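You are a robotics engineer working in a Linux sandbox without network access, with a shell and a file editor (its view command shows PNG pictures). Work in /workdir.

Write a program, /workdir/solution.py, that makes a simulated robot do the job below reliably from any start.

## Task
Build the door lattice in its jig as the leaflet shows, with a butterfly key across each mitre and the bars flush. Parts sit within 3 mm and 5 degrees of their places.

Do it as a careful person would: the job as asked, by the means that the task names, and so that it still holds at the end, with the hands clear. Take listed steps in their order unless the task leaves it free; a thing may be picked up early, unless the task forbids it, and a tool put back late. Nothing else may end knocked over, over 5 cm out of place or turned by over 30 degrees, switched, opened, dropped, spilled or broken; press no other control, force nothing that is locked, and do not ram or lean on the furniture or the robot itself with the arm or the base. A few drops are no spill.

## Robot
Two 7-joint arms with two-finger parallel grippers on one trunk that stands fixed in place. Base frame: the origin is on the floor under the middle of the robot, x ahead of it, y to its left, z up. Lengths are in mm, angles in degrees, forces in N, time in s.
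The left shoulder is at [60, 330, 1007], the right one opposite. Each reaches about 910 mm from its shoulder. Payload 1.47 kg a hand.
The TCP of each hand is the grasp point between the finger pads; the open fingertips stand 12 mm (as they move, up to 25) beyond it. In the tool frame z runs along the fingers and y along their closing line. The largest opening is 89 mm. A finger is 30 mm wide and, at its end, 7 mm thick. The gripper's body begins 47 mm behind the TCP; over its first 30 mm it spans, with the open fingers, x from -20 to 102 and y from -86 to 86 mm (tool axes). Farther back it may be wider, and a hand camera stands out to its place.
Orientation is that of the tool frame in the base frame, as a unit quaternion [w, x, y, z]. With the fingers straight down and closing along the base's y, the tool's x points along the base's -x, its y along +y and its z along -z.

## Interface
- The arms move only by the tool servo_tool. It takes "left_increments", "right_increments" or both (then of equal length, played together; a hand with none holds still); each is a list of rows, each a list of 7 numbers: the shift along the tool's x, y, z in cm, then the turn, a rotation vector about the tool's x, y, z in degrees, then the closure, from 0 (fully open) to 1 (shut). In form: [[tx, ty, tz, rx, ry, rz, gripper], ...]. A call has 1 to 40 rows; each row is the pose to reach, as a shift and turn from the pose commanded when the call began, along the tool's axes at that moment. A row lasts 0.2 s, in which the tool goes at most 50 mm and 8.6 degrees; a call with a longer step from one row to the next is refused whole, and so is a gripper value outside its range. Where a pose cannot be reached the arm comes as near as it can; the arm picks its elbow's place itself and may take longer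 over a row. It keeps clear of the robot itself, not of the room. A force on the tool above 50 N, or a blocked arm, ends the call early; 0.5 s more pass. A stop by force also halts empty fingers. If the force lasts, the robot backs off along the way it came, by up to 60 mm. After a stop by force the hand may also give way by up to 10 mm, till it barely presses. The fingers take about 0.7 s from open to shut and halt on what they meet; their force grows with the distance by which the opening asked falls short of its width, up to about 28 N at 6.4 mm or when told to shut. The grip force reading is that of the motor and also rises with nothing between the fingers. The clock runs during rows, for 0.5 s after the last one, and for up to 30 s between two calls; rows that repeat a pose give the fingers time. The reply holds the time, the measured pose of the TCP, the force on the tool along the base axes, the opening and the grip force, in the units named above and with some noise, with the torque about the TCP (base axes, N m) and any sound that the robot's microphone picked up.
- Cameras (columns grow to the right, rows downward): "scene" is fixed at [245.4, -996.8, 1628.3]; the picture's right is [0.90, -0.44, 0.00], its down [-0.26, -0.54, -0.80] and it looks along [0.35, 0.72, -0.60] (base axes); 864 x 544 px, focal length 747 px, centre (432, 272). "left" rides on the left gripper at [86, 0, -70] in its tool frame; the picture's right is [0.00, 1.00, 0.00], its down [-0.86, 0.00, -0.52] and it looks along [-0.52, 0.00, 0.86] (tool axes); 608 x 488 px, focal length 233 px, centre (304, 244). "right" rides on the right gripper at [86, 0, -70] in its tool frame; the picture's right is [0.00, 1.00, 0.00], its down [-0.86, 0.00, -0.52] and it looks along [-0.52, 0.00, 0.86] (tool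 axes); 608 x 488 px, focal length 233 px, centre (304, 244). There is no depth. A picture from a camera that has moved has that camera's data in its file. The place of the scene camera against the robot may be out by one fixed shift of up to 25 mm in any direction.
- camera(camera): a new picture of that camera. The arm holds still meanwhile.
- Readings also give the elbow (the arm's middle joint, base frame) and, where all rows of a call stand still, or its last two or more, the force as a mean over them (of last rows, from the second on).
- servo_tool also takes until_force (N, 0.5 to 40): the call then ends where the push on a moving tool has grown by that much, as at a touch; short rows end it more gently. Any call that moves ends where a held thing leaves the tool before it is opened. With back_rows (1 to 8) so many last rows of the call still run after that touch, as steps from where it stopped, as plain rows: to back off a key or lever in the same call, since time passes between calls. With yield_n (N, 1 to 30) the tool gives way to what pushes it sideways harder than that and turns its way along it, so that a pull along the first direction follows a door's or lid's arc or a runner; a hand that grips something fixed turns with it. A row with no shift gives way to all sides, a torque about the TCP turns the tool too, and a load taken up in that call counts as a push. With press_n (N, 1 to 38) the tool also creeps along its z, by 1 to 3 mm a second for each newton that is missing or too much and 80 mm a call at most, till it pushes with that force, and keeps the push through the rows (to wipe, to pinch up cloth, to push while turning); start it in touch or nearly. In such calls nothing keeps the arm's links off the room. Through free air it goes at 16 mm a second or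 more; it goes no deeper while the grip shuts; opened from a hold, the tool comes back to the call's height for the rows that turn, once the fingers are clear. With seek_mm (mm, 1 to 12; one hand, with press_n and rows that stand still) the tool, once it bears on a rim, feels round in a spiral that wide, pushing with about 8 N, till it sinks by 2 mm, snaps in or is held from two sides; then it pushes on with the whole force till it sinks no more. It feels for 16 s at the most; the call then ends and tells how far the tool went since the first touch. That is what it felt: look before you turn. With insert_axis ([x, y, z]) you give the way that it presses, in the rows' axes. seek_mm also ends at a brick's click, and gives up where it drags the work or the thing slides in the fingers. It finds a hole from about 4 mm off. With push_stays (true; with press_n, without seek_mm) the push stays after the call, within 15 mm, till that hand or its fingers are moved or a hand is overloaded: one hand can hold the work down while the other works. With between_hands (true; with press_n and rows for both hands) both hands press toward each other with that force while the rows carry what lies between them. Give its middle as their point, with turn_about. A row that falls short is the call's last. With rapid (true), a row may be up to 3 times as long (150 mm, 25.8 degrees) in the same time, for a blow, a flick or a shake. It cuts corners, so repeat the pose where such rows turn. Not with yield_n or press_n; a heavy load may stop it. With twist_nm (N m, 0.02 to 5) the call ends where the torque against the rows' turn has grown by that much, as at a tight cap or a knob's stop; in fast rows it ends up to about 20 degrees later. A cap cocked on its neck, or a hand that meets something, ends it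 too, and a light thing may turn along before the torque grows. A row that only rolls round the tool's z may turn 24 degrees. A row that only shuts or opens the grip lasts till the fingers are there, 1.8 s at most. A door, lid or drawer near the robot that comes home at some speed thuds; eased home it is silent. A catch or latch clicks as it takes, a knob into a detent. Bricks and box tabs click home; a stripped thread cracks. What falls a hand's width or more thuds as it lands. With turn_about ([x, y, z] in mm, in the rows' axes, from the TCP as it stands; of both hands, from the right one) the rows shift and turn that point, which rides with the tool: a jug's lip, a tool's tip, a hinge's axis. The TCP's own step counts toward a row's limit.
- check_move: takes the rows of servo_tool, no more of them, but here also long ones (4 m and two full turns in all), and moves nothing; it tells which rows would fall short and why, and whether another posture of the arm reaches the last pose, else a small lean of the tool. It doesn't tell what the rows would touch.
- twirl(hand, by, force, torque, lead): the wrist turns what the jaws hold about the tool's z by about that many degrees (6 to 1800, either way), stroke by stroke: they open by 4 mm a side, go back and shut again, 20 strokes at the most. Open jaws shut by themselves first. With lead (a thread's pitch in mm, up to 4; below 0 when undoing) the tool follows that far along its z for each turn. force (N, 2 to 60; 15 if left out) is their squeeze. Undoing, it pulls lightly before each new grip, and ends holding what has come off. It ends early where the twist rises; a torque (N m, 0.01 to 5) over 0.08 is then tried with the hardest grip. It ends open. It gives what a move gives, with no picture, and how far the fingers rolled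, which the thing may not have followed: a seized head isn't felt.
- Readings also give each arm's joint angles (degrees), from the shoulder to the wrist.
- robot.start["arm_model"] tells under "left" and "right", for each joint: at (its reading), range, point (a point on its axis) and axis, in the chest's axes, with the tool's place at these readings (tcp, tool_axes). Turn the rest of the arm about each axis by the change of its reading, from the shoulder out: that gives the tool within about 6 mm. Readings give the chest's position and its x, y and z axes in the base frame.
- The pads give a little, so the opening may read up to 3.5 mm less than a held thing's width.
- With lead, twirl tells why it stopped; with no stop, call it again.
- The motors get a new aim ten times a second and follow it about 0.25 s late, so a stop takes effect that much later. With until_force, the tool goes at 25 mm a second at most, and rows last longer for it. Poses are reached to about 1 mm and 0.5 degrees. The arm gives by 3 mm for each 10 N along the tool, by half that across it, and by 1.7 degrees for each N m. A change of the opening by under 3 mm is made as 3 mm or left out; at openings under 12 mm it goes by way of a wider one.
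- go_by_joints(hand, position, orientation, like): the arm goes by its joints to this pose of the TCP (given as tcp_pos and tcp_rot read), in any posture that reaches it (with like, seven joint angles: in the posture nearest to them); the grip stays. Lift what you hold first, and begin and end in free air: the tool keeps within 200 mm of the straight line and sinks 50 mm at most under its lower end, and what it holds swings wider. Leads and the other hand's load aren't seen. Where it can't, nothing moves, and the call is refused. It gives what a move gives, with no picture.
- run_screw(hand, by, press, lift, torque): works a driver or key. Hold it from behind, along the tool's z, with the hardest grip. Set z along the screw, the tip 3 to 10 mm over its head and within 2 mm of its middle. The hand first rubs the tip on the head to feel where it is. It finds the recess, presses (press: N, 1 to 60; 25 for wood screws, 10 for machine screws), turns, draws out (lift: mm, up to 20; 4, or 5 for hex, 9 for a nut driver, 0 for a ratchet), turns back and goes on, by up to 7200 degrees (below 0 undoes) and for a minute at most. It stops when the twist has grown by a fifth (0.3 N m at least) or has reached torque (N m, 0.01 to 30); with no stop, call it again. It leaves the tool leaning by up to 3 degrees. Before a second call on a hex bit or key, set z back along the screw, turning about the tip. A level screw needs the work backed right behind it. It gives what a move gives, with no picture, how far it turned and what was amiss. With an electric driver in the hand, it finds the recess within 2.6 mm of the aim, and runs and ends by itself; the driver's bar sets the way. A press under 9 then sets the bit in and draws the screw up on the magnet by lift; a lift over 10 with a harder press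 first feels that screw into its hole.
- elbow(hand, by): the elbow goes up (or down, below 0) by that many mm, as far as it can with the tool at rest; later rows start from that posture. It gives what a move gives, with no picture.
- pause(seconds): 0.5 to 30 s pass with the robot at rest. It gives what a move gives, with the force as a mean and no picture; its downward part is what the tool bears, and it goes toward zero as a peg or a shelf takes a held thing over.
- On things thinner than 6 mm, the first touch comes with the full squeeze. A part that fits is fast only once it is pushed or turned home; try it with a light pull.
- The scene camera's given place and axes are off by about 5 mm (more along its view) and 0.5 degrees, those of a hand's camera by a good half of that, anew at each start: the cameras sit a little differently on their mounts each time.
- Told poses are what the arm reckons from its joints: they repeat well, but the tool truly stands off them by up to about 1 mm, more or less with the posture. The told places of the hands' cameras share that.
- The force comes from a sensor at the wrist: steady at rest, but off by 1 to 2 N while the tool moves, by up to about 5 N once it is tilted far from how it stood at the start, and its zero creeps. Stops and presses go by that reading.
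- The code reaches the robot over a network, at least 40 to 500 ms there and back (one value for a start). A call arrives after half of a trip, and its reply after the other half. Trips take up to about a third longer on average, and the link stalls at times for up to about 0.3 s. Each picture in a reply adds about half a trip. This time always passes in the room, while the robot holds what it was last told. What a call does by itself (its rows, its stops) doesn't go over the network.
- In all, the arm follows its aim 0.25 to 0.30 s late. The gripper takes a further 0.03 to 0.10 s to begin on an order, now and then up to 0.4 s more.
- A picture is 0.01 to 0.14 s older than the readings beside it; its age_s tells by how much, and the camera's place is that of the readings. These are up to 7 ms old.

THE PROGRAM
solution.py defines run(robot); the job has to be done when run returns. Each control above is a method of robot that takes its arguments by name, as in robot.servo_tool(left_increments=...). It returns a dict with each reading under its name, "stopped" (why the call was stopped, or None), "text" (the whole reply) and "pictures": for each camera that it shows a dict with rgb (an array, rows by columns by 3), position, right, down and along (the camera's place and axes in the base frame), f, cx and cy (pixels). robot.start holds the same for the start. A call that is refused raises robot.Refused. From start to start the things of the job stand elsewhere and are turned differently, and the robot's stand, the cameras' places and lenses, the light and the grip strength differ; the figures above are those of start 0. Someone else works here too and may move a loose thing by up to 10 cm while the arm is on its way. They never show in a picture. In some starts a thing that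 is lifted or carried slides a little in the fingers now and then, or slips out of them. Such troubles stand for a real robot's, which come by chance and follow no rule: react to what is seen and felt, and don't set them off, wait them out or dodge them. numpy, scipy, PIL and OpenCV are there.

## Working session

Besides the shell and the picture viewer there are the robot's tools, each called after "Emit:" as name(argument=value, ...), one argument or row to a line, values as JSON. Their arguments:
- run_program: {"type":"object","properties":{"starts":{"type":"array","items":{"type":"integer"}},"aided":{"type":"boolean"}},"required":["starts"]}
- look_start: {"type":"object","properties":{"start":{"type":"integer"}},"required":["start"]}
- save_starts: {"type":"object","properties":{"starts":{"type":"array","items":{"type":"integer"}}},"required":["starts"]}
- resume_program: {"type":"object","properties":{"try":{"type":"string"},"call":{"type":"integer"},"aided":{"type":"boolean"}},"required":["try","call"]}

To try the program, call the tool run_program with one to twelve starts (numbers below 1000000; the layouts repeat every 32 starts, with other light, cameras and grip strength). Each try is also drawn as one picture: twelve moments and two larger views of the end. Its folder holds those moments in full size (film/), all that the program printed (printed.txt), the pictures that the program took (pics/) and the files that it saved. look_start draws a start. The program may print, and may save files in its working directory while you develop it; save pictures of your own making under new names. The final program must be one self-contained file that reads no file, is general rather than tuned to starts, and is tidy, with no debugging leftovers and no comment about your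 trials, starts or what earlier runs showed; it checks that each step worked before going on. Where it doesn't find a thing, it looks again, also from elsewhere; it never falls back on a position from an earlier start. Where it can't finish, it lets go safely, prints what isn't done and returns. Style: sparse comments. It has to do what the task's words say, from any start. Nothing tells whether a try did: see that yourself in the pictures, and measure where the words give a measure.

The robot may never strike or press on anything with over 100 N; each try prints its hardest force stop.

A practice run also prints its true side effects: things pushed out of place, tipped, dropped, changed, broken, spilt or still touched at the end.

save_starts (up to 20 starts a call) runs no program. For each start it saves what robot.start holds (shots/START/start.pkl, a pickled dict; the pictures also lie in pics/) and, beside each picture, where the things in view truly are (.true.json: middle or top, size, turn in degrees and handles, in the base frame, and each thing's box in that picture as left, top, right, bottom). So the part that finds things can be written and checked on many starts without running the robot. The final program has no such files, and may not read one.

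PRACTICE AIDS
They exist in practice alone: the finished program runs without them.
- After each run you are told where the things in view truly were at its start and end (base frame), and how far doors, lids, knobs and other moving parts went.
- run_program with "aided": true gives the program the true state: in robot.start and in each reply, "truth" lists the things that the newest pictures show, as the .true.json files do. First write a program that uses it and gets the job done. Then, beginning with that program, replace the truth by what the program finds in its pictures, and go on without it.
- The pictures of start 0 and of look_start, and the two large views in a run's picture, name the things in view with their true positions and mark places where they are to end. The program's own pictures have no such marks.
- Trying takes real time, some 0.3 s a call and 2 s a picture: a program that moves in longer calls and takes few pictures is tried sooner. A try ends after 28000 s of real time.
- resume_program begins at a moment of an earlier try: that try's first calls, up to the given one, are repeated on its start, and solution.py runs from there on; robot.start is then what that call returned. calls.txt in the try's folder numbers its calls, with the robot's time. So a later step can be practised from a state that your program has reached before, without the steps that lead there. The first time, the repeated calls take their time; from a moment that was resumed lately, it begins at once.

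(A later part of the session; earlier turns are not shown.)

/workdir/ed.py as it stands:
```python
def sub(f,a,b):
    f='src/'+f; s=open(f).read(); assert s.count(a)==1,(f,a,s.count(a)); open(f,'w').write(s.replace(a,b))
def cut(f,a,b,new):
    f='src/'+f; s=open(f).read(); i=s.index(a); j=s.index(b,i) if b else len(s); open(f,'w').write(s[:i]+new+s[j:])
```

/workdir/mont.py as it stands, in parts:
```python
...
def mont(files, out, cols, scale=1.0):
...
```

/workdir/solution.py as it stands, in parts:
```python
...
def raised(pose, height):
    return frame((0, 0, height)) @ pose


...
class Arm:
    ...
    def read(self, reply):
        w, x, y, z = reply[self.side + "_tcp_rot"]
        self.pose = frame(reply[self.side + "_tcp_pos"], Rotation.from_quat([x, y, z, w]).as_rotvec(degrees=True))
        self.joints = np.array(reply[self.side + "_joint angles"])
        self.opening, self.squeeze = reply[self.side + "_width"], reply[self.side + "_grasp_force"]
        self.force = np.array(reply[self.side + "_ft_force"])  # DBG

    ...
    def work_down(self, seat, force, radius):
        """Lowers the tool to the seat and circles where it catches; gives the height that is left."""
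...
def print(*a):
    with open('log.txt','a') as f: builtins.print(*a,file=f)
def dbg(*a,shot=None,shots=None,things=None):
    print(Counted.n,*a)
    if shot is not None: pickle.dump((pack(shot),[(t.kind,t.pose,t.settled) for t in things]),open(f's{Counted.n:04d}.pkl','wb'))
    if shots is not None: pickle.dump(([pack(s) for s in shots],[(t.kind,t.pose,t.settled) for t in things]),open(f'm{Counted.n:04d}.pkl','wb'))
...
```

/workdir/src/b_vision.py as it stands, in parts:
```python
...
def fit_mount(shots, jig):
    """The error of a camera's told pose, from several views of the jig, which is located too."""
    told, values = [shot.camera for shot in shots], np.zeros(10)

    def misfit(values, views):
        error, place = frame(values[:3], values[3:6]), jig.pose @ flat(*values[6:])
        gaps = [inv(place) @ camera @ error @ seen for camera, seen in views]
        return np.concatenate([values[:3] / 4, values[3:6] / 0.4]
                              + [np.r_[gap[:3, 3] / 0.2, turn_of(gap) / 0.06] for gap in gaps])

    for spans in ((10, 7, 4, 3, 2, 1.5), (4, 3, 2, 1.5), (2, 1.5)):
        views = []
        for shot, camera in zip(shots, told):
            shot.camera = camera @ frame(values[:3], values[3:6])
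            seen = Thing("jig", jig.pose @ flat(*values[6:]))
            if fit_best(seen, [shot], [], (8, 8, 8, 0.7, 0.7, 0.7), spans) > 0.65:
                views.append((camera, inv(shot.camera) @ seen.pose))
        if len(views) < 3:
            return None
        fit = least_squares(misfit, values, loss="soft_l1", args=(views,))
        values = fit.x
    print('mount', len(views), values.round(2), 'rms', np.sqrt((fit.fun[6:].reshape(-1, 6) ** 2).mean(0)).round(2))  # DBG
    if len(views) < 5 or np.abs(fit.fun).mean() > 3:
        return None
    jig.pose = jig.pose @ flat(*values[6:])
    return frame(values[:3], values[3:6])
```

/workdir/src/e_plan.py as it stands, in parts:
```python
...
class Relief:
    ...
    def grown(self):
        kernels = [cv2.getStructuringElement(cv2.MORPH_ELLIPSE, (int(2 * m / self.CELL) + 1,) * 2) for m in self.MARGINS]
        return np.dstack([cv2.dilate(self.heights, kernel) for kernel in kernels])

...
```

```bash
cd /workdir && cat src/g_job.py
```

```text
# Handling parts

class Handler(Bench):
    """Takes, carries and puts down parts."""

    def check_held(self, arm):
        """Measures how the part sits in the fingers."""
        shot, part = self.look(arm), arm.held
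        expected = part.pose = shot.tool @ arm.grip
        dbg('shot', shot=shot, things=self.things)  # DBG
        share = fit_held(part, shot, self.things)
        dbg('held', round(part.note[1], 2), 'slip', six(inv(expected) @ part.pose), 'w', arm.opening)  # DBG
        if part.note[0] > 1: dbg('  WIDE', round(share, 2), six(inv(expected) @ part.pose))  # DBG
        if share > 0.5:
            arm.grip = inv(shot.tool) @ part.pose
        if share <= 0.5 or apart(part.pose, expected)[1] > 12:
            raise Trouble(f"the {part.kind} has slid in the fingers")

    def take(self, plan):
        arm, part, grip = plan.arm, plan.part, plan.grip
        part.pose = plan.start
        self.travel(arm, self.aloft(arm, arm.bias @ part.pose @ grip.pose))
        arm.open_to(65)
        closing = (part.pose @ grip.pose)[:3, 1]
        along_pads = unit((0, 0, 1) - closing[2] * closing)
        for height in (24, 0):
            shot = self.look(arm)
            before = part.pose  # DBG
            share = fit_best(part, [shot], self.things, ON_LEVEL, (7, 4, 3, 2, 1.5) if height else (5, 3, 2, 1.5))
            dbg('seen', round(share, 2), six(inv(before) @ part.pose), 'drift', six(inv(shot.tool) @ inv(arm.bias) @ arm.drift @ shot.tool)[:3], arm.opening, shot=shot, things=self.things)  # DBG
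            if share < 0.45:
                raise Trouble(f"the {part.kind} isn't where it was")
            arm.closure = 1 - plan.opening / FULL_OPENING
            goal = arm.drift @ frame(height * along_pads) @ part.pose @ grip.pose
            arm.glide(frame((arm.aim[2, 3] - goal[2, 3] - 1) * along_pads) @ goal, goal, stride=4, until_force=4)
            if apart(arm.pose, goal)[0] > 2.5:
                dbg('short', six(inv(goal) @ arm.pose), arm.opening)  # DBG
                raise Trouble(f"the fingers didn't get round the {part.kind}")
        arm.open_to(0)
        if abs(arm.opening - grip.width) > 2:
            dbg('width', arm.opening)  # DBG
            arm.open_to(max(plan.opening, arm.opening + 3.4))
            raise Trouble(f"the fingers didn't shut on the {part.kind}")
        arm.hold(part, grip.snug)
        self.rise(arm)
        self.check_held(arm)

    def release(self, arm, pose):
        arm.held.pose, arm.held = pose, None
        arm.let_go()
        dbg('  open', arm.width, arm.opening, arm.force)  # DBG
        self.rise(arm)

    def set_down(self, arm, pose):
        self.travel(arm, self.aloft(arm, arm.bias @ pose @ inv(arm.grip)))
        with contextlib.suppress(Trouble):
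            self.check_held(arm)
        arm.glide(arm.drift @ raised(pose, -6) @ inv(arm.grip), stride=4, until_force=4)
        self.release(arm, pose)

    def insert(self, arm, goal):
        def tool(height):
            return arm.drift @ raised(goal, height) @ inv(arm.grip)

        rim = self.level + FRAME_TOP - goal[2, 3]
        arm.drift = arm.bias
        self.travel(arm, self.aloft(arm, tool(0)))
        self.check_held(arm)
        for radius in (1.0, 1.2, 1.6, 2.2, 2.8):
            arm.glide(tool(rim + 4), stride=5, until_force=10)
            self.check_held(arm)
            arm.glide(tool(rim + 2.5), stride=2)
            left = arm.work_down(tool(0), 8 if arm.held.kind in BARS else 5, radius)
            dbg('  insert', round(left, 2), six(inv(goal) @ inv(arm.drift) @ arm.pose @ arm.grip), arm.force)  # DBG
            if left < 2 + radius:
                self.release(arm, goal)
                return
        raise Trouble(f"the {arm.held.kind} didn't go in")

    def hand_over(self, giver, pose, plan):
        """Holds the part out at the pose, where the other arm takes it as planned."""
        taker, part = plan.arm, plan.part
        self.travel(giver, giver.bias @ pose @ inv(giver.grip))
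        taker.open_to(plan.opening)
        stand_off = taker.bias @ plan.start @ plan.grip.pose @ frame((0, 0, -STAND_OFF))
        taker.swing(stand_off)
        taker.glide(stand_off @ frame((0, 0, STAND_OFF - 35)), stride=5, until_force=4)
        seen = Thing(part.kind, plan.start)
        shot = self.look(taker)
        share = fit_thing(seen, [shot], [], (2, 2, 2, 0.5, 1, 1), (7, 5, 3, 2, 1.5))
        dbg('offered', round(share, 2), six(inv(plan.start) @ seen.pose), shot=shot, things=[self.jig, seen])  # DBG
        if share > 0.3 and not taker.glide(taker.drift @ seen.pose @ plan.grip.pose, stride=4, until_force=4):
            taker.open_to(0)
        dbg('passed', taker.opening, taker.force)  # DBG
        if abs(taker.opening - plan.grip.width) > 3:
            taker.open_to(plan.opening)
            taker.glide(stand_off)
            raise Trouble(f"the {part.kind} couldn't be passed to the other hand")
        giver.held = None
        giver.open_to(giver.width + PASSING_ROOM)
        giver.glide(giver.aim @ frame((0, 0, -STAND_OFF)), stride=10)
        taker.open_to(0)
        part.pose = seen.pose
        taker.hold(part, False)

    def measure(self, arm, part):
        """Fits the part to two pictures from the raised hand."""
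        shots = [self.look(arm)]
        across = flat(0, 0, 0, yaw_of(part.pose))[:3, 1] if part.kind != "key" else np.array([1.0, 0, 0])
        toward = np.sign(across @ (-2, np.sign(arm.shoulder[1] - arm.aim[1, 3]), 0))
        arm.glide(frame(60 * toward * across) @ arm.aim)
        shots.append(self.look(arm))
        share = fit_thing(part, shots, self.things, IN_SEAT, (6, 4, 3, 2, 1.5))
        dbg('measured', round(share, 2), shots=shots, things=self.things)  # DBG
        if share < 0.45:
            arm.held = part
            raise Trouble(f"the {part.kind} isn't where it was put")

    def point_at(self, point):
        """Brings shut fingers over what lies at a point; gives the arm and its pose in touch with that."""
        relief = Relief(self.jig, self.things, point)
        top = (*point[:2], relief.heights[relief.index(point)])
        tips = [Grip(top, heading, lean, 0, lean / 40) for heading in range(0, 360, 30) for lean in (10, 25, 40)]
        costs = {(arm, tip): strain(arm, tip.pose) + tip.cost for tip in tips for arm in self.arms
                 if relief.clearance(raised(tip.pose, 3), 0)}
        for arm, tip in sorted(costs, key=costs.get)[:6]:
            if arm.posture(tip.pose) is not None:
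                self.travel(arm, self.aloft(arm, arm.bias @ tip.pose))
                self.look(arm)
                arm.open_to(0)
                return arm, arm.drift @ tip.pose
        raise Trouble("a part is out of the fingers' reach")

    def press(self, part):
        """Works the higher end of a part down with the shut fingers, and measures the part anew."""
        rise = part.pose[2, 0] * part.shape.high[0]
        along = np.sign(rise) * 46 * (abs(rise) > 0.5 and part.kind != "key")
        arm, touch = self.point_at(part.hull.mean(0) + along * part.pose[:3, 0])
        left = arm.work_down(raised(touch, -12), 12, 1.5)
        dbg('pressed', left - 12)  # DBG
        if fit_thing(part, self.inspect(part.pose[:3, 3], 200), self.things, IN_SEAT, (6, 4, 3, 2, 1.5)) < 0.45:
            raise Trouble(f"the {part.kind} has moved under the fingers")

    def drag(self, part, count):
        """Draws a part that is hemmed in to where it can be taken, in another way each time."""
        others = self.others(part)
        relief = Relief(self.jig, others, part.pose[:3, 3])
        points = apply(part.pose, part.shape.points - 2 * part.shape.outward)

        def hindrance(shift):
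            path = points + np.linspace(0.1, 1, 10)[:, None, None] * shift
            blocked = (relief.heights[relief.index(path)] > path[..., 2]).mean()
            outside = not in_work_area(self.jig, path[-1].mean(0), 30)
            return blocked + outside + np.linalg.norm(shift) / 5000 + self.random.uniform(0, 0.1 * count)

        shifts = [flat(0, 0, 0, yaw_of(part.pose) + yaw)[:3, 0] * length
                  for yaw in range(0, 360, 15) for length in (20, 40, 70, 120)]
        for shift in sorted(shifts, key=hindrance)[:32]:
            if holds(self.jig, others, self.arms, Thing(part.kind, frame(0.8 * shift) @ part.pose)):
                arm, touch = self.point_at(part.hull.mean(0))
                dbg('drag', shift)  # DBG
                if arm.glide(raised(touch, -20), stride=2, until_force=3):
                    arm.glide(frame(shift) @ arm.aim, stride=3, until_force=12)
                part.pose = frame(shift) @ part.pose
                return
        raise Trouble(f"the {part.kind} lies so that it can't be taken")

    def resting_place(self, arm):
        """Where the held part can be put down: on a face if the hand allows, else as it is."""
        part = arm.held
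        part.pose = arm.pose @ arm.grip
        for turn in (part.tip, turn_of(part.pose)):
            poses = (pose for pose in self.free_spots(part, turn) if strain(arm, pose @ inv(arm.grip)) < 1.2)
            for pose in itertools.islice(poses, 25):
                tool, relief = pose @ inv(arm.grip), Relief(self.jig, self.others(part), pose[:3, 3])
                if relief.clearance(raised(tool, 4), arm.width + 6) > 2 and arm.posture(tool) is not None:
                    return pose
        raise Trouble(f"there is no room to put the {part.kind} down")

    def clear_hands(self):
        """Puts down what a hand still holds, and lifts both hands off the work."""
        for arm in self.arms:
            part, arm.held = arm.held, None
            if part:
                arm.open_to(0)
            if part and arm.opening > 3:
                arm.held, arm.width = part, arm.opening
                self.rise(arm)
                self.set_down(arm, self.resting_place(arm))
            self.rise(arm)


# The job

class Builder(Handler):
    def __init__(self, robot):
        super().__init__(robot)
        self.placed, self.amiss, self.current = {}, [], None
        self.setbacks, self.presses = collections.Counter(), collections.Counter()

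    def holds(self, part, pose, picking=True):
        return holds(self.jig, self.others(part), self.arms, Thing(part.kind, pose), picking)

    def on_jig(self, part):
        points = apply(inv(self.jig.pose) @ part.pose, part.shape.points)
        return (np.abs(points[:, :2]) < JIG_HALF - 8).all(1).any()

    def choose(self, parts, goal):
        """A plan that brings one of the parts to the goal, or else to where it can be taken in a better way."""
        takes = {part: self.holds(part, part.pose) for part in parts}
        gives = self.holds(parts[0], goal, False)
        return (cheapest(best_plan(part, takes[part], gives, self.setbacks) for part in parts)
                or cheapest(self.stopover(part, takes[part], gives) for part in parts if takes[part]))

    def stopover(self, part, takes, gives):
        """A plan that leaves the part on the bench, if it can a quarter turn nearer to upright."""
        upside_down = part.up[2] < 0 and part.kind != "key"
        for turn in dict.fromkeys([(90 if upside_down else 0, 0, 0), part.tip]):
            plans = []
            for pose in itertools.islice(self.free_spots(part, turn), 24 if any(turn) else 70):
                there = self.holds(part, pose)
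                first = best_plan(part, takes, there, self.setbacks)
                if not first and turn != part.tip and part.kind != "key":
                    first = relay_plan(part, takes, there, self.setbacks)
                if first:
                    second = best_plan(part, there, gives, self.setbacks)
                    plans.append(first._replace(cost=first.cost + (second.cost if second else 100 + 500 / len(there))))
                if sum(plan.cost < 100 for plan in plans) > 7:
                    break
            if plans:
                return cheapest(plans)
        return None

    def bring(self, kind, goal):
        """Moves a part to the goal, or a step toward it; one that lies on the jig comes first."""
        parts = [part for part in self.loose(kind) if self.on_jig(part)] or self.loose(kind)
        plan = self.choose(parts, goal)
        self.current = plan.part if plan else parts[0]
        if plan is None:
            self.setbacks["drag"] += 1
            self.drag(self.current, self.setbacks["drag"] - 1)
            raise Trouble(f"the {kind} had to be dragged clear")
        dbg('==', kind, plan.arm.side, plan.grip.note, plan.opening, round(plan.cost, 1), six(plan.start), six(plan.goal), plan.relay and plan.relay.grip.note)  # DBG
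        self.presses[plan.part] = 0
        self.setbacks[plan.arm, plan.grip] += 0.7
        self.take(plan)
        if plan.relay:
            self.hand_over(plan.arm, plan.goal, plan.relay)
            plan = plan.relay
        if offsets(Thing(kind, plan.goal), goal)[0] < 1:
            self.insert(plan.arm, plan.goal)
            self.measure(plan.arm, plan.part)
        else:
            self.set_down(plan.arm, plan.goal)

    def step(self, name):
        """Does the next thing that the named place needs."""
        kind, goal = PLACES[name].kind, self.jig.pose @ PLACES[name].pose
        if not self.loose(kind):
            raise Trouble(f"no {kind} is to be seen")
        part = min(self.loose(kind), key=lambda part: offsets(part, goal))
        sideways, height = offsets(part, goal)
        if sideways < 30: dbg('OFFSETS', round(sideways, 2), round(height, 2), six(inv(goal) @ min(like_poses(kind, part.pose), key=lambda p: apart(p, goal)[1])))  # DBG
        leeway = 0.5 if self.presses[part] else 0.0
        if sideways < 2.1 + leeway and height < 1.7 + leeway:
            part.pose, part.settled = flat(*part.hull.mean(0)[:2], goal[2, 3], yaw_of(part.pose)), True
            self.placed[name] = part
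            self.setbacks.clear()
        elif sideways < 4 and self.presses[part] < 2:
            self.current = part
            self.presses[part] += 1
            self.press(part)
        else:
            self.bring(kind, goal)

    def review(self, kind):
        """Measures all that is built; a key or a part of this kind that doesn't sit right is loose again."""
        shots, self.amiss = self.inspect(self.spot(0, 0), 250), []
        for name, part in list(self.placed.items()):
            seen = Thing(part.kind, part.pose)
            share = fit_thing(seen, shots, self.others(part), IN_SEAT, (4, 3, 2, 1.5))
            dbg('FINAL', name, round(share, 2), np.round(offsets(seen, self.jig.pose @ PLACES[name].pose), 2))  # DBG
            if share < 0.45 or max(offsets(seen, self.jig.pose @ PLACES[name].pose)) > 2.8:
                self.amiss.append(name)
                if part.kind in (kind, "key"):
                    part.pose, part.settled = seen.pose, False
                    del self.placed[name]
        if any(name not in self.placed for name in self.amiss):
            self.take_stock(shots, (self.spot(0, 0)[:2], (200, 200)))

    def recover(self, kind, count):
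        """Frees the hands and finds out how things lie after a step has gone wrong."""
        self.clear_hands()
        if self.current in self.loose(*GRIPS):
            self.things.remove(self.current)
        self.search(kind, self.current, count)
        if self.placed and self.current and self.on_jig(self.current):
            self.review(kind)

    def complete(self, names):
        """Fills the named places in their order, and makes sure of them."""
        troubles, troubled = 0, False
        for _ in range(60):
            name = next((name for name in names if name not in self.placed), None)
            if name != getattr(self, 'told', 0): self.told = name; dbg('#####', name or 'review')  # DBG
            kind = PLACES[name or names[-1]].kind
            try:
                if troubled:
                    self.recover(kind, troubles)
                    troubled = False
                elif name:
                    self.step(name)
                else:
                    self.review(kind)
                    if len(self.placed) == len(names):
                        return
            except Trouble as trouble:
                dbg('TROUBLE', trouble)  # DBG
                troubles, troubled = troubles + 1, True
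                if troubles > 12:
                    raise
        raise Trouble(f"the {kind}s don't come to sit right")

    def build(self):
        self.survey()
        for count in range(4, len(PLACES) + 1, 4):
            self.complete(list(PLACES)[:count])

    def withdraw(self):
        """Leaves both hands empty, beside the work and facing it."""
        for arm in self.arms:
            with contextlib.suppress(Trouble):
                self.clear_hands()
        for arm in self.arms if self.jig else ():
            with contextlib.suppress(Trouble):
                self.cross(arm, self.parking(arm, -60))


def run(robot):
    builder = Builder(robot)
    try:
        builder.build()
    except Trouble as trouble:
        print(f"Stopped: {trouble}.")
    builder.withdraw()
    undone = [name for name in PLACES if name not in builder.placed or name in builder.amiss]
    print(f"Not done: {', '.join(undone)}." if undone else "The lattice is built.")
```

```bash
cd /workdir && cat > tmp/e.py <<'EOF'
from ed import sub
sub('src/e_plan.py', """        kernels = [cv2.getStructuringElement(cv2.MORPH_ELLIPSE, (int(2 * m / self.CELL) + 1,) * 2) for m in self.MARGINS]
""", """        sizes = [int(2 * margin / self.CELL) + 1 for margin in self.MARGINS]
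        kernels = [cv2.getStructuringElement(cv2.MORPH_ELLIPSE, (size, size)) for size in sizes]
""")
sub('src/g_job.py', """    except Trouble as trouble:
        print(f"Stopped: {trouble}.")""", """    except Exception as trouble:
        print(f"Stopped: {trouble}.")""")
EOF
PYTHONPATH=. python tmp/e.py
cat > final.sh <<'EOF'
cat src/[a-g]_*.py | grep -v '# DBG' > solution.py
python -m pyflakes solution.py 2>/dev/null; python -m py_compile solution.py
EOF
sh final.sh; wc solution.py; awk 'length>120' solution.py; grep -n -i -E "dbg|six\(|\.note|open\(|pickle|trial|\.force\b" solution.py; grep -n "print(" solution.py; grep -n "#" solution.py
python - <<'EOF'
import ast,re,collections
src=open('solution.py').read(); t=ast.parse(src)
names=collections.Counter(re.findall(r'[A-Za-z_]\w*',src))
for n in ast.walk(t):
    if isinstance(n,(ast.FunctionDef,ast.ClassDef)) and names[n.name]<2: print('unused def',n.name)
    if isinstance(n,ast.Attribute) and isinstance(n.ctx,ast.Store) and names[n.attr]<2: print('unused attr',n.attr)
    if isinstance(n,ast.Name) and isinstance(n.ctx,ast.Store) and names[n.id]<2: print('unused name',n.id)
    if isinstance(n,ast.FunctionDef):
        st={x.id for x in ast.walk(n) if isinstance(x,ast.Name) and isinstance(x.ctx,ast.Store)}|{a.arg for a in n.args.args}
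        ld={x.id for x in ast.walk(n) if isinstance(x,ast.Name) and isinstance(x.ctx,ast.Load)}
        if st-ld-{'_','self'}: print(n.name,st-ld-{'_','self'})
import symtable,builtins
top=symtable.symtable(src,'s','exec'); g={s.get_name() for s in top.get_symbols() if s.is_assigned() or s.is_imported() or s.is_namespace()}
def walk(tb):
    for s in tb.get_symbols():
        if s.is_global() and s.get_name() not in g and not hasattr(builtins,s.get_name()): print('undefined',tb.get_name(),s.get_name())
    for c in tb.get_children(): walk(c)
walk(top)
import solution
print('ok')
EOF
```

```text
 1786 10506 87153 solution.py
        kernels = [cv2.getStructuringElement(cv2.MORPH_ELLIPSE, (int(2 * m / self.CELL) + 1,) * 2) for m in self.MARGINS]
569:def footprint(shape, pose, cell, half):
587:        inside = footprint(shape, flat(0, 0, 0, yaw), view.cell, half)
1783:        print(f"Stopped: {trouble}.")
1786:    print(f"Not done: {', '.join(undone)}." if undone else "The lattice is built.")
20:WORK_AREA = np.array([(-225.0, -620.0), (185.0, 620.0)])  # from the jig's middle; the leaflet is behind it
32:# Geometry
307:# Fitting shapes to the edges in pictures
520:# Finding things
813:        # Its few edges fit at several rolls; its outline tells them apart.
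821:# Arms
844:        # Both turn true poses into the arm's own: over the whole bench, and where it last looked.
1021:# Planning
1059:        # The leaflet stands no nearer than a part that has fallen at its foot.
1110:    # With the fingertips in two pockets, the hand can stand in front of the rail.
1122:        # A bar that leans in a slot of the rack leaves room only in its notches, from the side.
1256:# The bench
1459:# Handling parts
1637:# The job
unused def run
press {'left'}
okTraceback (most recent call last):
  File "/workdir/tmp/e.py", line 2, in <module>
    sub('src/e_plan.py', """        kernels = [cv2.getStructuringElement(cv2.MORPH_ELLIPSE, (int(2 * m / self.CELL) + 1,) * 2) for m in self.MARGINS]
    ~~~^^^^^^^^^^^^^^^^^^^^^^^^^^^^^^^^^^^^^^^^^^^^^^^^^^^^^^^^^^^^^^^^^^^^^^^^^^^^^^^^^^^^^^^^^^^^^^^^^^^^^^^^^^^^^^^^^^^^^^^^^^^^^^^^^^^^^^^^^^^^^^
    """, """        sizes = [int(2 * margin / self.CELL) + 1 for margin in self.MARGINS]
    ^^^^^^^^^^^^^^^^^^^^^^^^^^^^^^^^^^^^^^^^^^^^^^^^^^^^^^^^^^^^^^^^^^^^^^^^^^^^^^^^^^^^
            kernels = [cv2.getStructuringElement(cv2.MORPH_ELLIPSE, (size, size)) for size in sizes]
            ^^^^^^^^^^^^^^^^^^^^^^^^^^^^^^^^^^^^^^^^^^^^^^^^^^^^^^^^^^^^^^^^^^^^^^^^^^^^^^^^^^^^^^^^
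    """)
    ^^^^
  File "/workdir/ed.py", line 2, in sub
    f='src/'+f; s=open(f).read(); assert s.count(a)==1,(f,a,s.count(a)); open(f,'w').write(s.replace(a,b))
                  ~~~~^^^
FileNotFoundError: [Errno 2] No such file or directory: 'src/src/e_plan.py'
```

```bash
cd /workdir && sed -i "s#'src/#'#" tmp/e.py && cat >> tmp/e.py <<'EOF'
sub('g_job.py', """        left = arm.work_down(raised(touch, -12), 12, 1.5)
        dbg('pressed', left - 12)  # DBG
""", """        arm.work_down(raised(touch, -12), 12, 1.5)
        dbg('pressed')  # DBG
""")
sub('b_vision.py', """        fit = least_squares(misfit, values, loss="soft_l1", args=(views,))
        values = fit.x
""", """        fit = least_squares(misfit, values, loss="soft_l1", args=(views,))
        values = fit.x
""")
EOF
PYTHONPATH=. python tmp/e.py; sh final.sh; awk 'length>120' solution.py; tail -14 solution.py; md5sum solution.py; cp solution.py tmp/final_v1.py
```

```text
        for arm in self.arms if self.jig else ():
            with contextlib.suppress(Trouble):
                self.cross(arm, self.parking(arm, -60))


def run(robot):
    builder = Builder(robot)
    try:
        builder.build()
    except Exception as trouble:
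        print(f"Stopped: {trouble}.")
    builder.withdraw()
    undone = [name for name in PLACES if name not in builder.placed or name in builder.amiss]
    print(f"Not done: {', '.join(undone)}." if undone else "The lattice is built.")
a4160979abd8acd09c6de4f4dd76052f  solution.py
```

Emit:
run_program(
  starts=[200,201,202,203,204,205,206,207,208,209,210,211],
)

```text
start 200: the program ran to its end; ended at 1262 s after 661 calls; force stops 0; side effects: none; picture: runs/038_start200/film.png
truly, at the start (base frame, mm): 
truly, at the end (base frame, mm): mitred side middle [671.0, 139.0, 759.0], turned -180.0 degrees; butterfly key middle [781.0, -79.0, 770.0], turned 45.0 degrees; mitred side middle [671.0, -79.0, 759.0], turned 0.0 degrees; butterfly key middle [781.0, 139.0, 770.0], turned -45.0 degrees; mitred side middle [780.0, 29.0, 759.0], turned 90.0 degrees; butterfly key middle [562.0, -80.0, 770.0], turned -45.0 degrees; mitred side middle [562.0, 30.0, 759.0], turned -90.0 degrees; butterfly key middle [562.0, 138.0, 770.0], turned 45.0 degrees; lattice bar middle [738.0, 29.0, 761.0], turned -90.0 degrees; lattice bar middle [606.0, 30.0, 761.0], turned 90.0 degrees; lattice bar middle [646.0, 29.0, 761.0], turned 90.0 degrees; lattice bar middle [698.0, 29.0, 761.0], turned 90.0 degrees; lattice bar middle [672.0, 56.0, 761.0], turned 0.0 degrees; lattice bar middle [671.0, 96.0, 761.0], turned 0.0 degrees; lattice bar middle [672.0, 4.0, 761.0], turned 0.0 degrees; lattice bar middle [672.0, -37.0, 761.0], turned 0.0 degrees
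The lattice is built.

start 201: the program ran to its end; ended at 903 s after 533 calls; force stops 0; side effects: none; picture: runs/038_start201/film.png
truly, at the start (base frame, mm): 
truly, at the end (base frame, mm): mitred side middle [730.0, 80.0, 759.0], turned 90.0 degrees; butterfly key middle [731.0, 189.0, 770.0], turned -45.0 degrees; mitred side middle [512.0, 80.0, 759.0], turned -90.0 degrees; butterfly key middle [512.0, 189.0, 770.0], turned 45.0 degrees; mitred side middle [621.0, 189.0, 759.0], turned 180.0 degrees; butterfly key middle [731.0, -30.0, 770.0], turned -135.0 degrees; mitred side middle [621.0, -29.0, 759.0], turned 0.0 degrees; butterfly key middle [512.0, -29.0, 770.0], turned 135.0 degrees; lattice bar middle [556.0, 80.0, 761.0], turned -90.0 degrees; lattice bar middle [688.0, 80.0, 761.0], turned -90.0 degrees; lattice bar middle [596.0, 80.0, 761.0], turned 90.0 degrees; lattice bar middle [648.0, 80.0, 761.0], turned 90.0 degrees; lattice bar middle [622.0, 14.0, 761.0], turned 0.0 degrees; lattice bar middle [622.0, 54.0, 761.0], turned 0.0 degrees; lattice bar middle [622.0, 106.0, 761.0], turned 0.0 degrees; lattice bar middle [621.0, 146.0, 761.0], turned 0.0 degrees
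The lattice is built.

start 202: the program ran to its end; ended at 856 s after 528 calls; force stops 0; side effects: none; picture: runs/038_start202/film.png
truly, at the start (base frame, mm): 
truly, at the end (base frame, mm): mitred side middle [780.0, 80.0, 759.0], turned 90.0 degrees; butterfly key middle [781.0, 189.0, 770.0], turned -45.0 degrees; mitred side middle [562.0, 80.0, 759.0], turned -90.0 degrees; butterfly key middle [780.0, -29.0, 770.0], turned 45.0 degrees; mitred side middle [671.0, -29.0, 759.0], turned 0.0 degrees; butterfly key middle [562.0, 189.0, 770.0], turned 44.0 degrees; mitred side middle [671.0, 189.0, 759.0], turned -180.0 degrees; butterfly key middle [562.0, -29.0, 770.0], turned 135.0 degrees; lattice bar middle [738.0, 80.0, 761.0], turned -90.0 degrees; lattice bar middle [698.0, 81.0, 761.0], turned -90.0 degrees; lattice bar middle [606.0, 80.0, 761.0], turned 90.0 degrees; lattice bar middle [646.0, 80.0, 761.0], turned 90.0 degrees; lattice bar middle [671.0, 147.0, 761.0], turned 0.0 degrees; lattice bar middle [671.0, 14.0, 761.0], turned 0.0 degrees; lattice bar middle [672.0, 54.0, 761.0], turned 0.0 degrees; lattice bar middle [672.0, 107.0, 761.0], turned 0.0 degrees
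The lattice is built.

start 203: the program ran to its end; ended at 858 s after 525 calls; force stops 0; side effects: none; picture: runs/038_start203/film.png
truly, at the start (base frame, mm): 
truly, at the end (base frame, mm): mitred side middle [621.0, 89.0, 759.0], turned 180.0 degrees; butterfly key middle [730.0, 89.0, 770.0], turned -45.0 degrees; mitred side middle [621.0, -129.0, 759.0], turned 0.0 degrees; butterfly key middle [512.0, -129.0, 770.0], turned -45.0 degrees; mitred side middle [730.0, -20.0, 759.0], turned 90.0 degrees; butterfly key middle [512.0, 89.0, 770.0], turned -135.0 degrees; mitred side middle [512.0, -20.0, 759.0], turned -90.0 degrees; butterfly key middle [730.0, -129.0, 770.0], turned 45.0 degrees; lattice bar middle [555.0, -20.0, 761.0], turned 90.0 degrees; lattice bar middle [595.0, -20.0, 761.0], turned 90.0 degrees; lattice bar middle [647.0, -20.0, 761.0], turned 90.0 degrees; lattice bar middle [687.0, -20.0, 761.0], turned 90.0 degrees; lattice bar middle [621.0, 46.0, 761.0], turned 0.0 degrees; lattice bar middle [621.0, 6.0, 761.0], turned 0.0 degrees; lattice bar middle [621.0, -46.0, 761.0], turned 0.0 degrees; lattice bar middle [621.0, -86.0, 761.0], turned 0.0 degrees
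The lattice is built.

start 204: the program ran to its end; ended at 735 s after 499 calls; force stops 0; side effects: none; picture: runs/038_start204/film.png
truly, at the start (base frame, mm): 
truly, at the end (base frame, mm): mitred side middle [730.0, 30.0, 759.0], turned 90.0 degrees; butterfly key middle [730.0, -79.0, 770.0], turned 45.0 degrees; mitred side middle [621.0, -79.0, 759.0], turned 0.0 degrees; butterfly key middle [730.0, 139.0, 770.0], turned -45.0 degrees; mitred side middle [621.0, 139.0, 759.0], turned 180.0 degrees; butterfly key middle [512.0, -79.0, 770.0], turned -45.0 degrees; mitred side middle [512.0, 30.0, 759.0], turned -90.0 degrees; butterfly key middle [512.0, 139.0, 770.0], turned 45.0 degrees; lattice bar middle [555.0, 30.0, 761.0], turned 90.0 degrees; lattice bar middle [595.0, 30.0, 761.0], turned 90.0 degrees; lattice bar middle [647.0, 30.0, 761.0], turned 90.0 degrees; lattice bar middle [687.0, 30.0, 761.0], turned 90.0 degrees; lattice bar middle [621.0, 56.0, 761.0], turned 0.0 degrees; lattice bar middle [621.0, 96.0, 761.0], turned 0.0 degrees; lattice bar middle [621.0, 4.0, 761.0], turned 0.0 degrees; lattice bar middle [621.0, -36.0, 761.0], turned 0.0 degrees
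The lattice is built.

start 205: the program ran to its end; ended at 841 s after 531 calls; force stops 0; side effects: none; picture: runs/038_start205/film.png
truly, at the start (base frame, mm): 
truly, at the end (base frame, mm): mitred side middle [671.0, 189.0, 759.0], turned 180.0 degrees; mitred side middle [780.0, 80.0, 759.0], turned 90.0 degrees; butterfly key middle [562.0, -29.0, 770.0], turned -45.0 degrees; mitred side middle [671.0, -29.0, 759.0], turned 0.0 degrees; butterfly key middle [780.0, 189.0, 770.0], turned -44.0 degrees; mitred side middle [562.0, 80.0, 759.0], turned -90.0 degrees; butterfly key middle [780.0, -29.0, 770.0], turned -135.0 degrees; lattice bar middle [737.0, 80.0, 761.0], turned -90.0 degrees; lattice bar middle [697.0, 80.0, 761.0], turned -90.0 degrees; lattice bar middle [605.0, 80.0, 761.0], turned -90.0 degrees; lattice bar middle [645.0, 80.0, 761.0], turned 90.0 degrees; lattice bar middle [671.0, 146.0, 761.0], turned 0.0 degrees; lattice bar middle [671.0, 106.0, 761.0], turned 0.0 degrees; cover bead middle [750.0, -633.0, 752.0], turned 0.0 degrees; red door board middle [727.0, 720.0, 767.0], turned -90.0 degrees
The lattice is built.

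start 206: the program ran to its end; ended at 945 s after 631 calls; force stops 0; side effects: none; picture: runs/038_start206/film.png
truly, at the start (base frame, mm): 
truly, at the end (base frame, mm): mitred side middle [780.0, -70.0, 759.0], turned 90.0 degrees; mitred side middle [671.0, -179.0, 759.0], turned 0.0 degrees; butterfly key middle [780.0, 39.0, 770.0], turned 135.0 degrees; mitred side middle [671.0, 39.0, 759.0], turned 180.0 degrees; butterfly key middle [781.0, -179.0, 770.0], turned 46.0 degrees; mitred side middle [562.0, -70.0, 759.0], turned -90.0 degrees; butterfly key middle [562.0, 39.0, 770.0], turned 45.0 degrees; lattice bar middle [605.0, -70.0, 761.0], turned 90.0 degrees; lattice bar middle [645.0, -70.0, 761.0], turned 90.0 degrees; lattice bar middle [697.0, -70.0, 761.0], turned 90.0 degrees; lattice bar middle [737.0, -70.0, 761.0], turned 90.0 degrees; lattice bar middle [671.0, -4.0, 761.0], turned 0.0 degrees; lattice bar middle [672.0, -44.0, 761.0], turned 0.0 degrees; lattice bar middle [672.0, -96.0, 761.0], turned 0.0 degrees; lattice bar middle [672.0, -136.0, 761.0], turned 0.0 degrees; red door board middle [551.0, 570.0, 767.0], turned -90.0 degrees
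The lattice is built.

start 207: the program ran to its end; ended at 858 s after 520 calls; force stops 0; side effects: none; picture: runs/038_start207/film.png
truly, at the start (base frame, mm): 
truly, at the end (base frame, mm): mitred side middle [571.0, 89.0, 759.0], turned 180.0 degrees; butterfly key middle [462.0, 89.0, 770.0], turned -135.0 degrees; mitred side middle [462.0, -20.0, 759.0], turned -90.0 degrees; butterfly key middle [462.0, -129.0, 770.0], turned 135.0 degrees; mitred side middle [571.0, -129.0, 759.0], turned 0.0 degrees; butterfly key middle [681.0, 89.0, 770.0], turned -45.0 degrees; mitred side middle [680.0, -21.0, 759.0], turned 90.0 degrees; butterfly key middle [681.0, -129.0, 770.0], turned -135.0 degrees; lattice bar middle [506.0, -20.0, 761.0], turned -90.0 degrees; lattice bar middle [637.0, -21.0, 761.0], turned 90.0 degrees; lattice bar middle [598.0, -21.0, 761.0], turned 90.0 degrees; lattice bar middle [546.0, -20.0, 761.0], turned 90.0 degrees; lattice bar middle [572.0, -87.0, 761.0], turned 0.0 degrees; lattice bar middle [572.0, -46.0, 761.0], turned 0.0 degrees; lattice bar middle [571.0, 6.0, 761.0], turned 0.0 degrees; lattice bar middle [572.0, 46.0, 761.0], turned 0.0 degrees
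The lattice is built.

start 208: the program ran to its end; ended at 853 s after 575 calls; force stops 0; side effects: none; picture: runs/038_start208/film.png
truly, at the start (base frame, mm): 
truly, at the end (base frame, mm): mitred side middle [721.0, 139.0, 759.0], turned 180.0 degrees; butterfly key middle [830.0, -79.0, 770.0], turned 45.0 degrees; mitred side middle [612.0, 30.0, 759.0], turned -90.0 degrees; butterfly key middle [612.0, 139.0, 770.0], turned 45.0 degrees; mitred side middle [830.0, 30.0, 759.0], turned 90.0 degrees; butterfly key middle [830.0, 139.0, 770.0], turned -45.0 degrees; mitred side middle [721.0, -79.0, 759.0], turned 0.0 degrees; butterfly key middle [612.0, -79.0, 770.0], turned 135.0 degrees; lattice bar middle [788.0, 30.0, 761.0], turned -90.0 degrees; lattice bar middle [748.0, 30.0, 761.0], turned -90.0 degrees; lattice bar middle [656.0, 30.0, 761.0], turned 90.0 degrees; lattice bar middle [696.0, 30.0, 761.0], turned 90.0 degrees; lattice bar middle [722.0, -36.0, 761.0], turned 0.0 degrees; lattice bar middle [721.0, 56.0, 761.0], turned 0.0 degrees; lattice bar middle [722.0, 3.0, 761.0], turned 0.0 degrees; lattice bar middle [721.0, 96.0, 761.0], turned 0.0 degrees
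The lattice is built.

start 209: the program ran to its end; ended at 935 s after 584 calls; force stops 0; side effects: none; picture: runs/038_start209/film.png
truly, at the start (base frame, mm): 
truly, at the end (base frame, mm): 
The lattice is built.

start 210: the program ran to its end; ended at 912 s after 536 calls; force stops 0; side effects: none; picture: runs/038_start210/film.png
truly, at the start (base frame, mm): 
truly, at the end (base frame, mm): mitred side middle [721.0, 139.0, 759.0], turned 180.0 degrees; butterfly key middle [612.0, 139.0, 770.0], turned 45.0 degrees; mitred side middle [612.0, 30.0, 759.0], turned -90.0 degrees; butterfly key middle [612.0, -79.0, 770.0], turned -45.0 degrees; mitred side middle [830.0, 30.0, 759.0], turned 90.0 degrees; butterfly key middle [830.0, -79.0, 770.0], turned -136.0 degrees; mitred side middle [721.0, -79.0, 759.0], turned 0.0 degrees; butterfly key middle [830.0, 139.0, 770.0], turned -45.0 degrees; lattice bar middle [787.0, 30.0, 761.0], turned -90.0 degrees; lattice bar middle [695.0, 30.0, 761.0], turned 90.0 degrees; lattice bar middle [747.0, 30.0, 761.0], turned -90.0 degrees; lattice bar middle [655.0, 30.0, 761.0], turned 90.0 degrees; lattice bar middle [722.0, -36.0, 761.0], turned 0.0 degrees; lattice bar middle [721.0, 56.0, 761.0], turned 0.0 degrees; lattice bar middle [721.0, 4.0, 761.0], turned 0.0 degrees; lattice bar middle [721.0, 96.0, 761.0], turned 0.0 degrees
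The lattice is built.

start 211: the program ran to its end; ended at 801 s after 496 calls; force stops 0; side effects: none; picture: runs/038_start211/film.png
truly, at the start (base frame, mm): 
truly, at the end (base frame, mm): mitred side middle [671.0, 89.0, 759.0], turned 180.0 degrees; butterfly key middle [562.0, 89.0, 770.0], turned -135.0 degrees; mitred side middle [671.0, -129.0, 759.0], turned 0.0 degrees; butterfly key middle [562.0, -129.0, 770.0], turned -44.0 degrees; mitred side middle [780.0, -20.0, 759.0], turned 90.0 degrees; butterfly key middle [780.0, 89.0, 770.0], turned 135.0 degrees; mitred side middle [562.0, -20.0, 759.0], turned -90.0 degrees; butterfly key middle [780.0, -129.0, 770.0], turned -135.0 degrees; lattice bar middle [737.0, -20.0, 761.0], turned 90.0 degrees; lattice bar middle [672.0, -86.0, 761.0], turned 0.0 degrees; red door board middle [551.0, 620.0, 767.0], turned -90.0 degrees; red door board middle [595.0, 620.0, 767.0], turned -90.0 degrees; white door board middle [639.0, 620.0, 767.0], turned -90.0 degrees; red door board middle [683.0, 620.0, 767.0], turned -90.0 degrees; red door board middle [727.0, 620.0, 767.0], turned -90.0 degrees; white door board middle [771.0, 620.0, 767.0], turned -90.0 degrees
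The lattice is built.
```

```bash
cd /workdir && ls runs/038_start209 runs/038_start209/film; ls runs/038_start209/pics | tail -8; head -5 runs/038_start209/calls.txt; tail -8 runs/038_start209/calls.txt; cat mont.py | head -20
```

```text
runs/038_start209:
calls.txt
film
film.png
pics
printed.txt
solution.py

runs/038_start209/film:
00_0s.png
01_40s.png
02_78s.png
03_103s.png
04_158s.png
05_226s.png
06_315s.png
07_435s.png
08_600s.png
09_704s.png
10_825s.png
11_935s.png
621_right.json
621_right.png
626_right.json
626_right.png
630_right.json
630_right.png
633_right.json
633_right.png
1 4.5 s go_by_joints
2 7.5 s go_by_joints
3 7.7 s camera
4 10.0 s go_by_joints
5 11.7 s go_by_joints
576 917.8 s go_by_joints
577 919.7 s go_by_joints
578 919.9 s camera
579 926.3 s go_by_joints
580 928.5 s go_by_joints
581 930.8 s go_by_joints
582 932.8 s go_by_joints
583 934.6 s go_by_joints
import sys, cv2, numpy as np
def mont(files, out, cols, scale=1.0):
    ims=[cv2.imread(f) if isinstance(f,str) else f for f in files]
    ims=[cv2.resize(i,None,fx=scale,fy=scale,interpolation=cv2.INTER_AREA if scale<1 else cv2.INTER_CUBIC) for i in ims]
    h=max(i.shape[0] for i in ims); w=max(i.shape[1] for i in ims)
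    rows=(len(ims)+cols-1)//cols
    M=np.zeros((rows*h,cols*w,3),np.uint8)
    for k,i in enumerate(ims):
        M[(k//cols)*h:(k//cols)*h+i.shape[0],(k%cols)*w:(k%cols)*w+i.shape[1]]=i
    cv2.imwrite(out,M)
```

View /workdir/runs/038_start209/film.png

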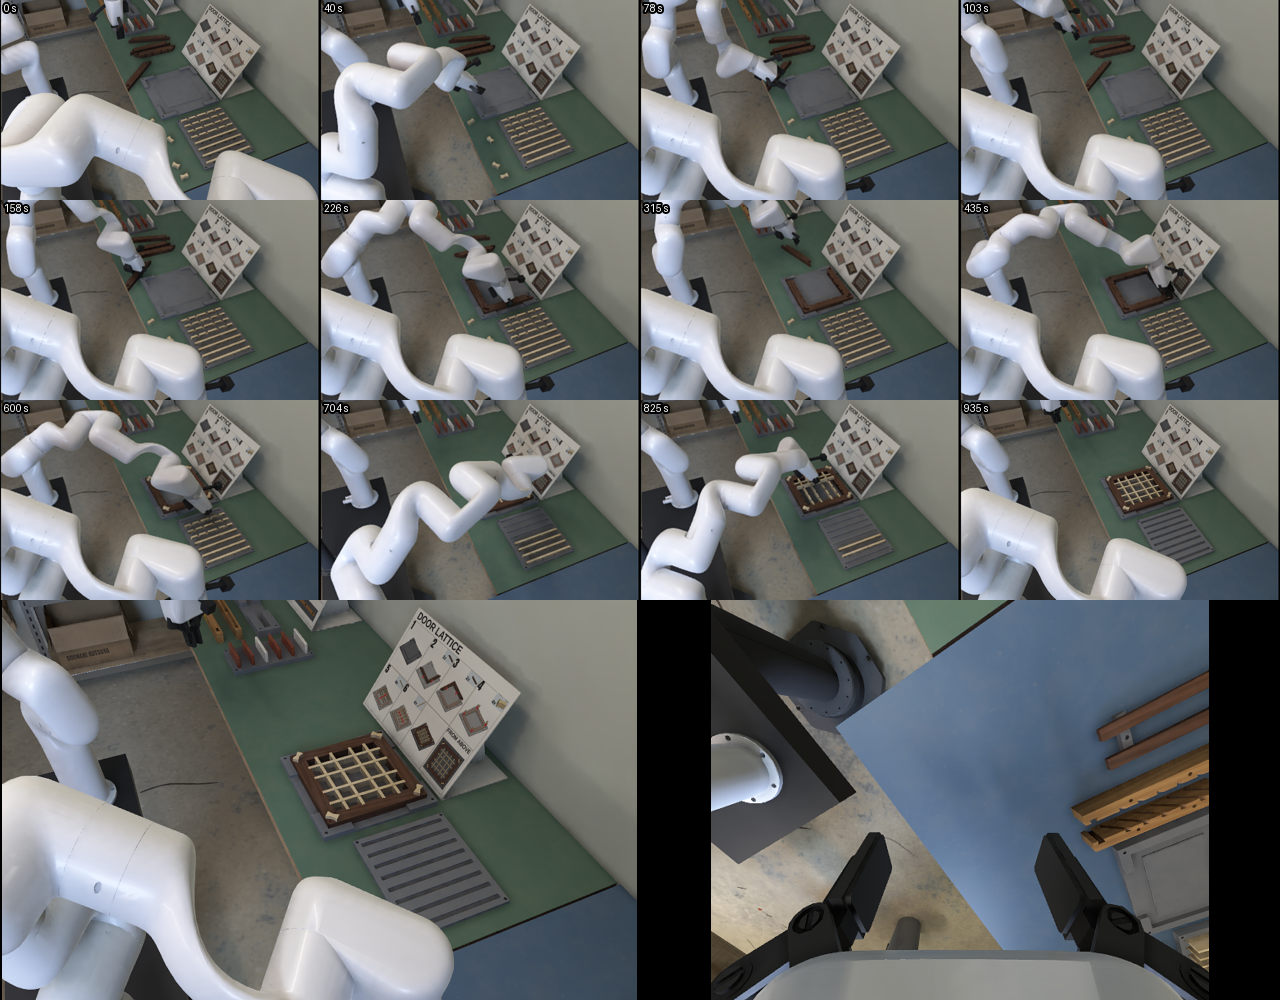

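```bash
cd /workdir && python - <<'EOF'
import glob,cv2
from mont import mont
ims=[]
for s in (205,206,209,211):
    fs=sorted(glob.glob(f'runs/038_start{s}/pics/*.png'),key=lambda f:int(f.split('/')[-1].split('_')[0]))[-3:]
    for f in fs:
        im=cv2.imread(f)[20:370,90:520].copy(); cv2.putText(im,str(s),(5,20),0,0.7,(0,255,255),2); ims.append(im)
mont(ims,'tmp/a.png',3,1.15)
EOF
for s in 200 206 208 209; do echo $s; grep -v -E "^[0-9]+ [0-9.]+ s (go_by_joints|camera|servo_tool)$" runs/038_start$s/calls.txt | cut -d' ' -f4- | sort | uniq -c; done
```

```text
200
206
208
209
```

View /workdir/tmp/a.png

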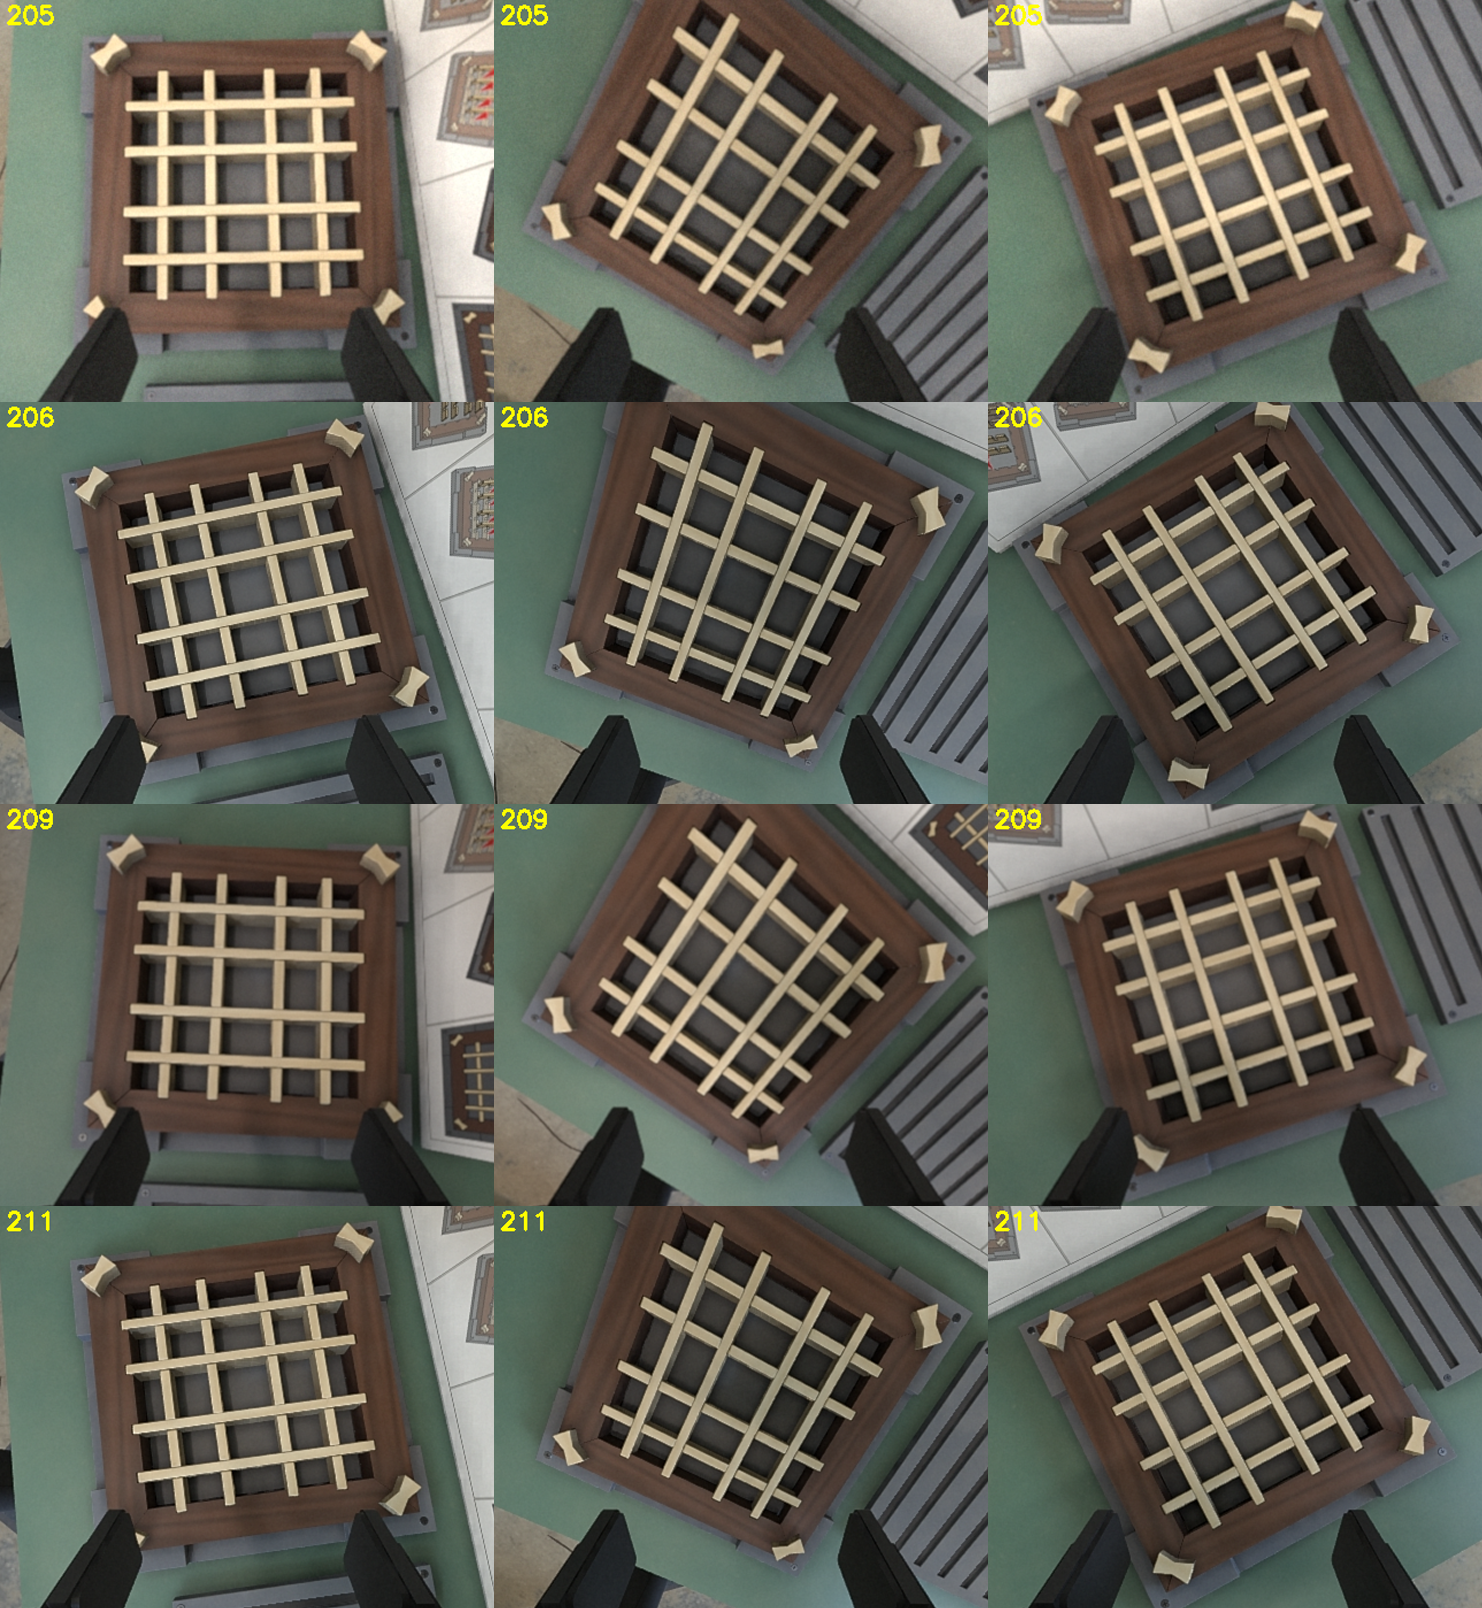

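```bash
cd /workdir && cat > tmp/e.py <<'EOF'
from ed import sub
sub('g_job.py', """                if troubles > 12:
                    raise
""", """                if troubles > 12:
                    raise
                print(f"Trying again: {trouble}.")
""")
EOF
PYTHONPATH=. python tmp/e.py; sh final.sh; diff solution.py tmp/final_v1.py; cp solution.py tmp/final_v2.py
```

```text
1762d1761
<                 print(f"Trying again: {trouble}.")
```

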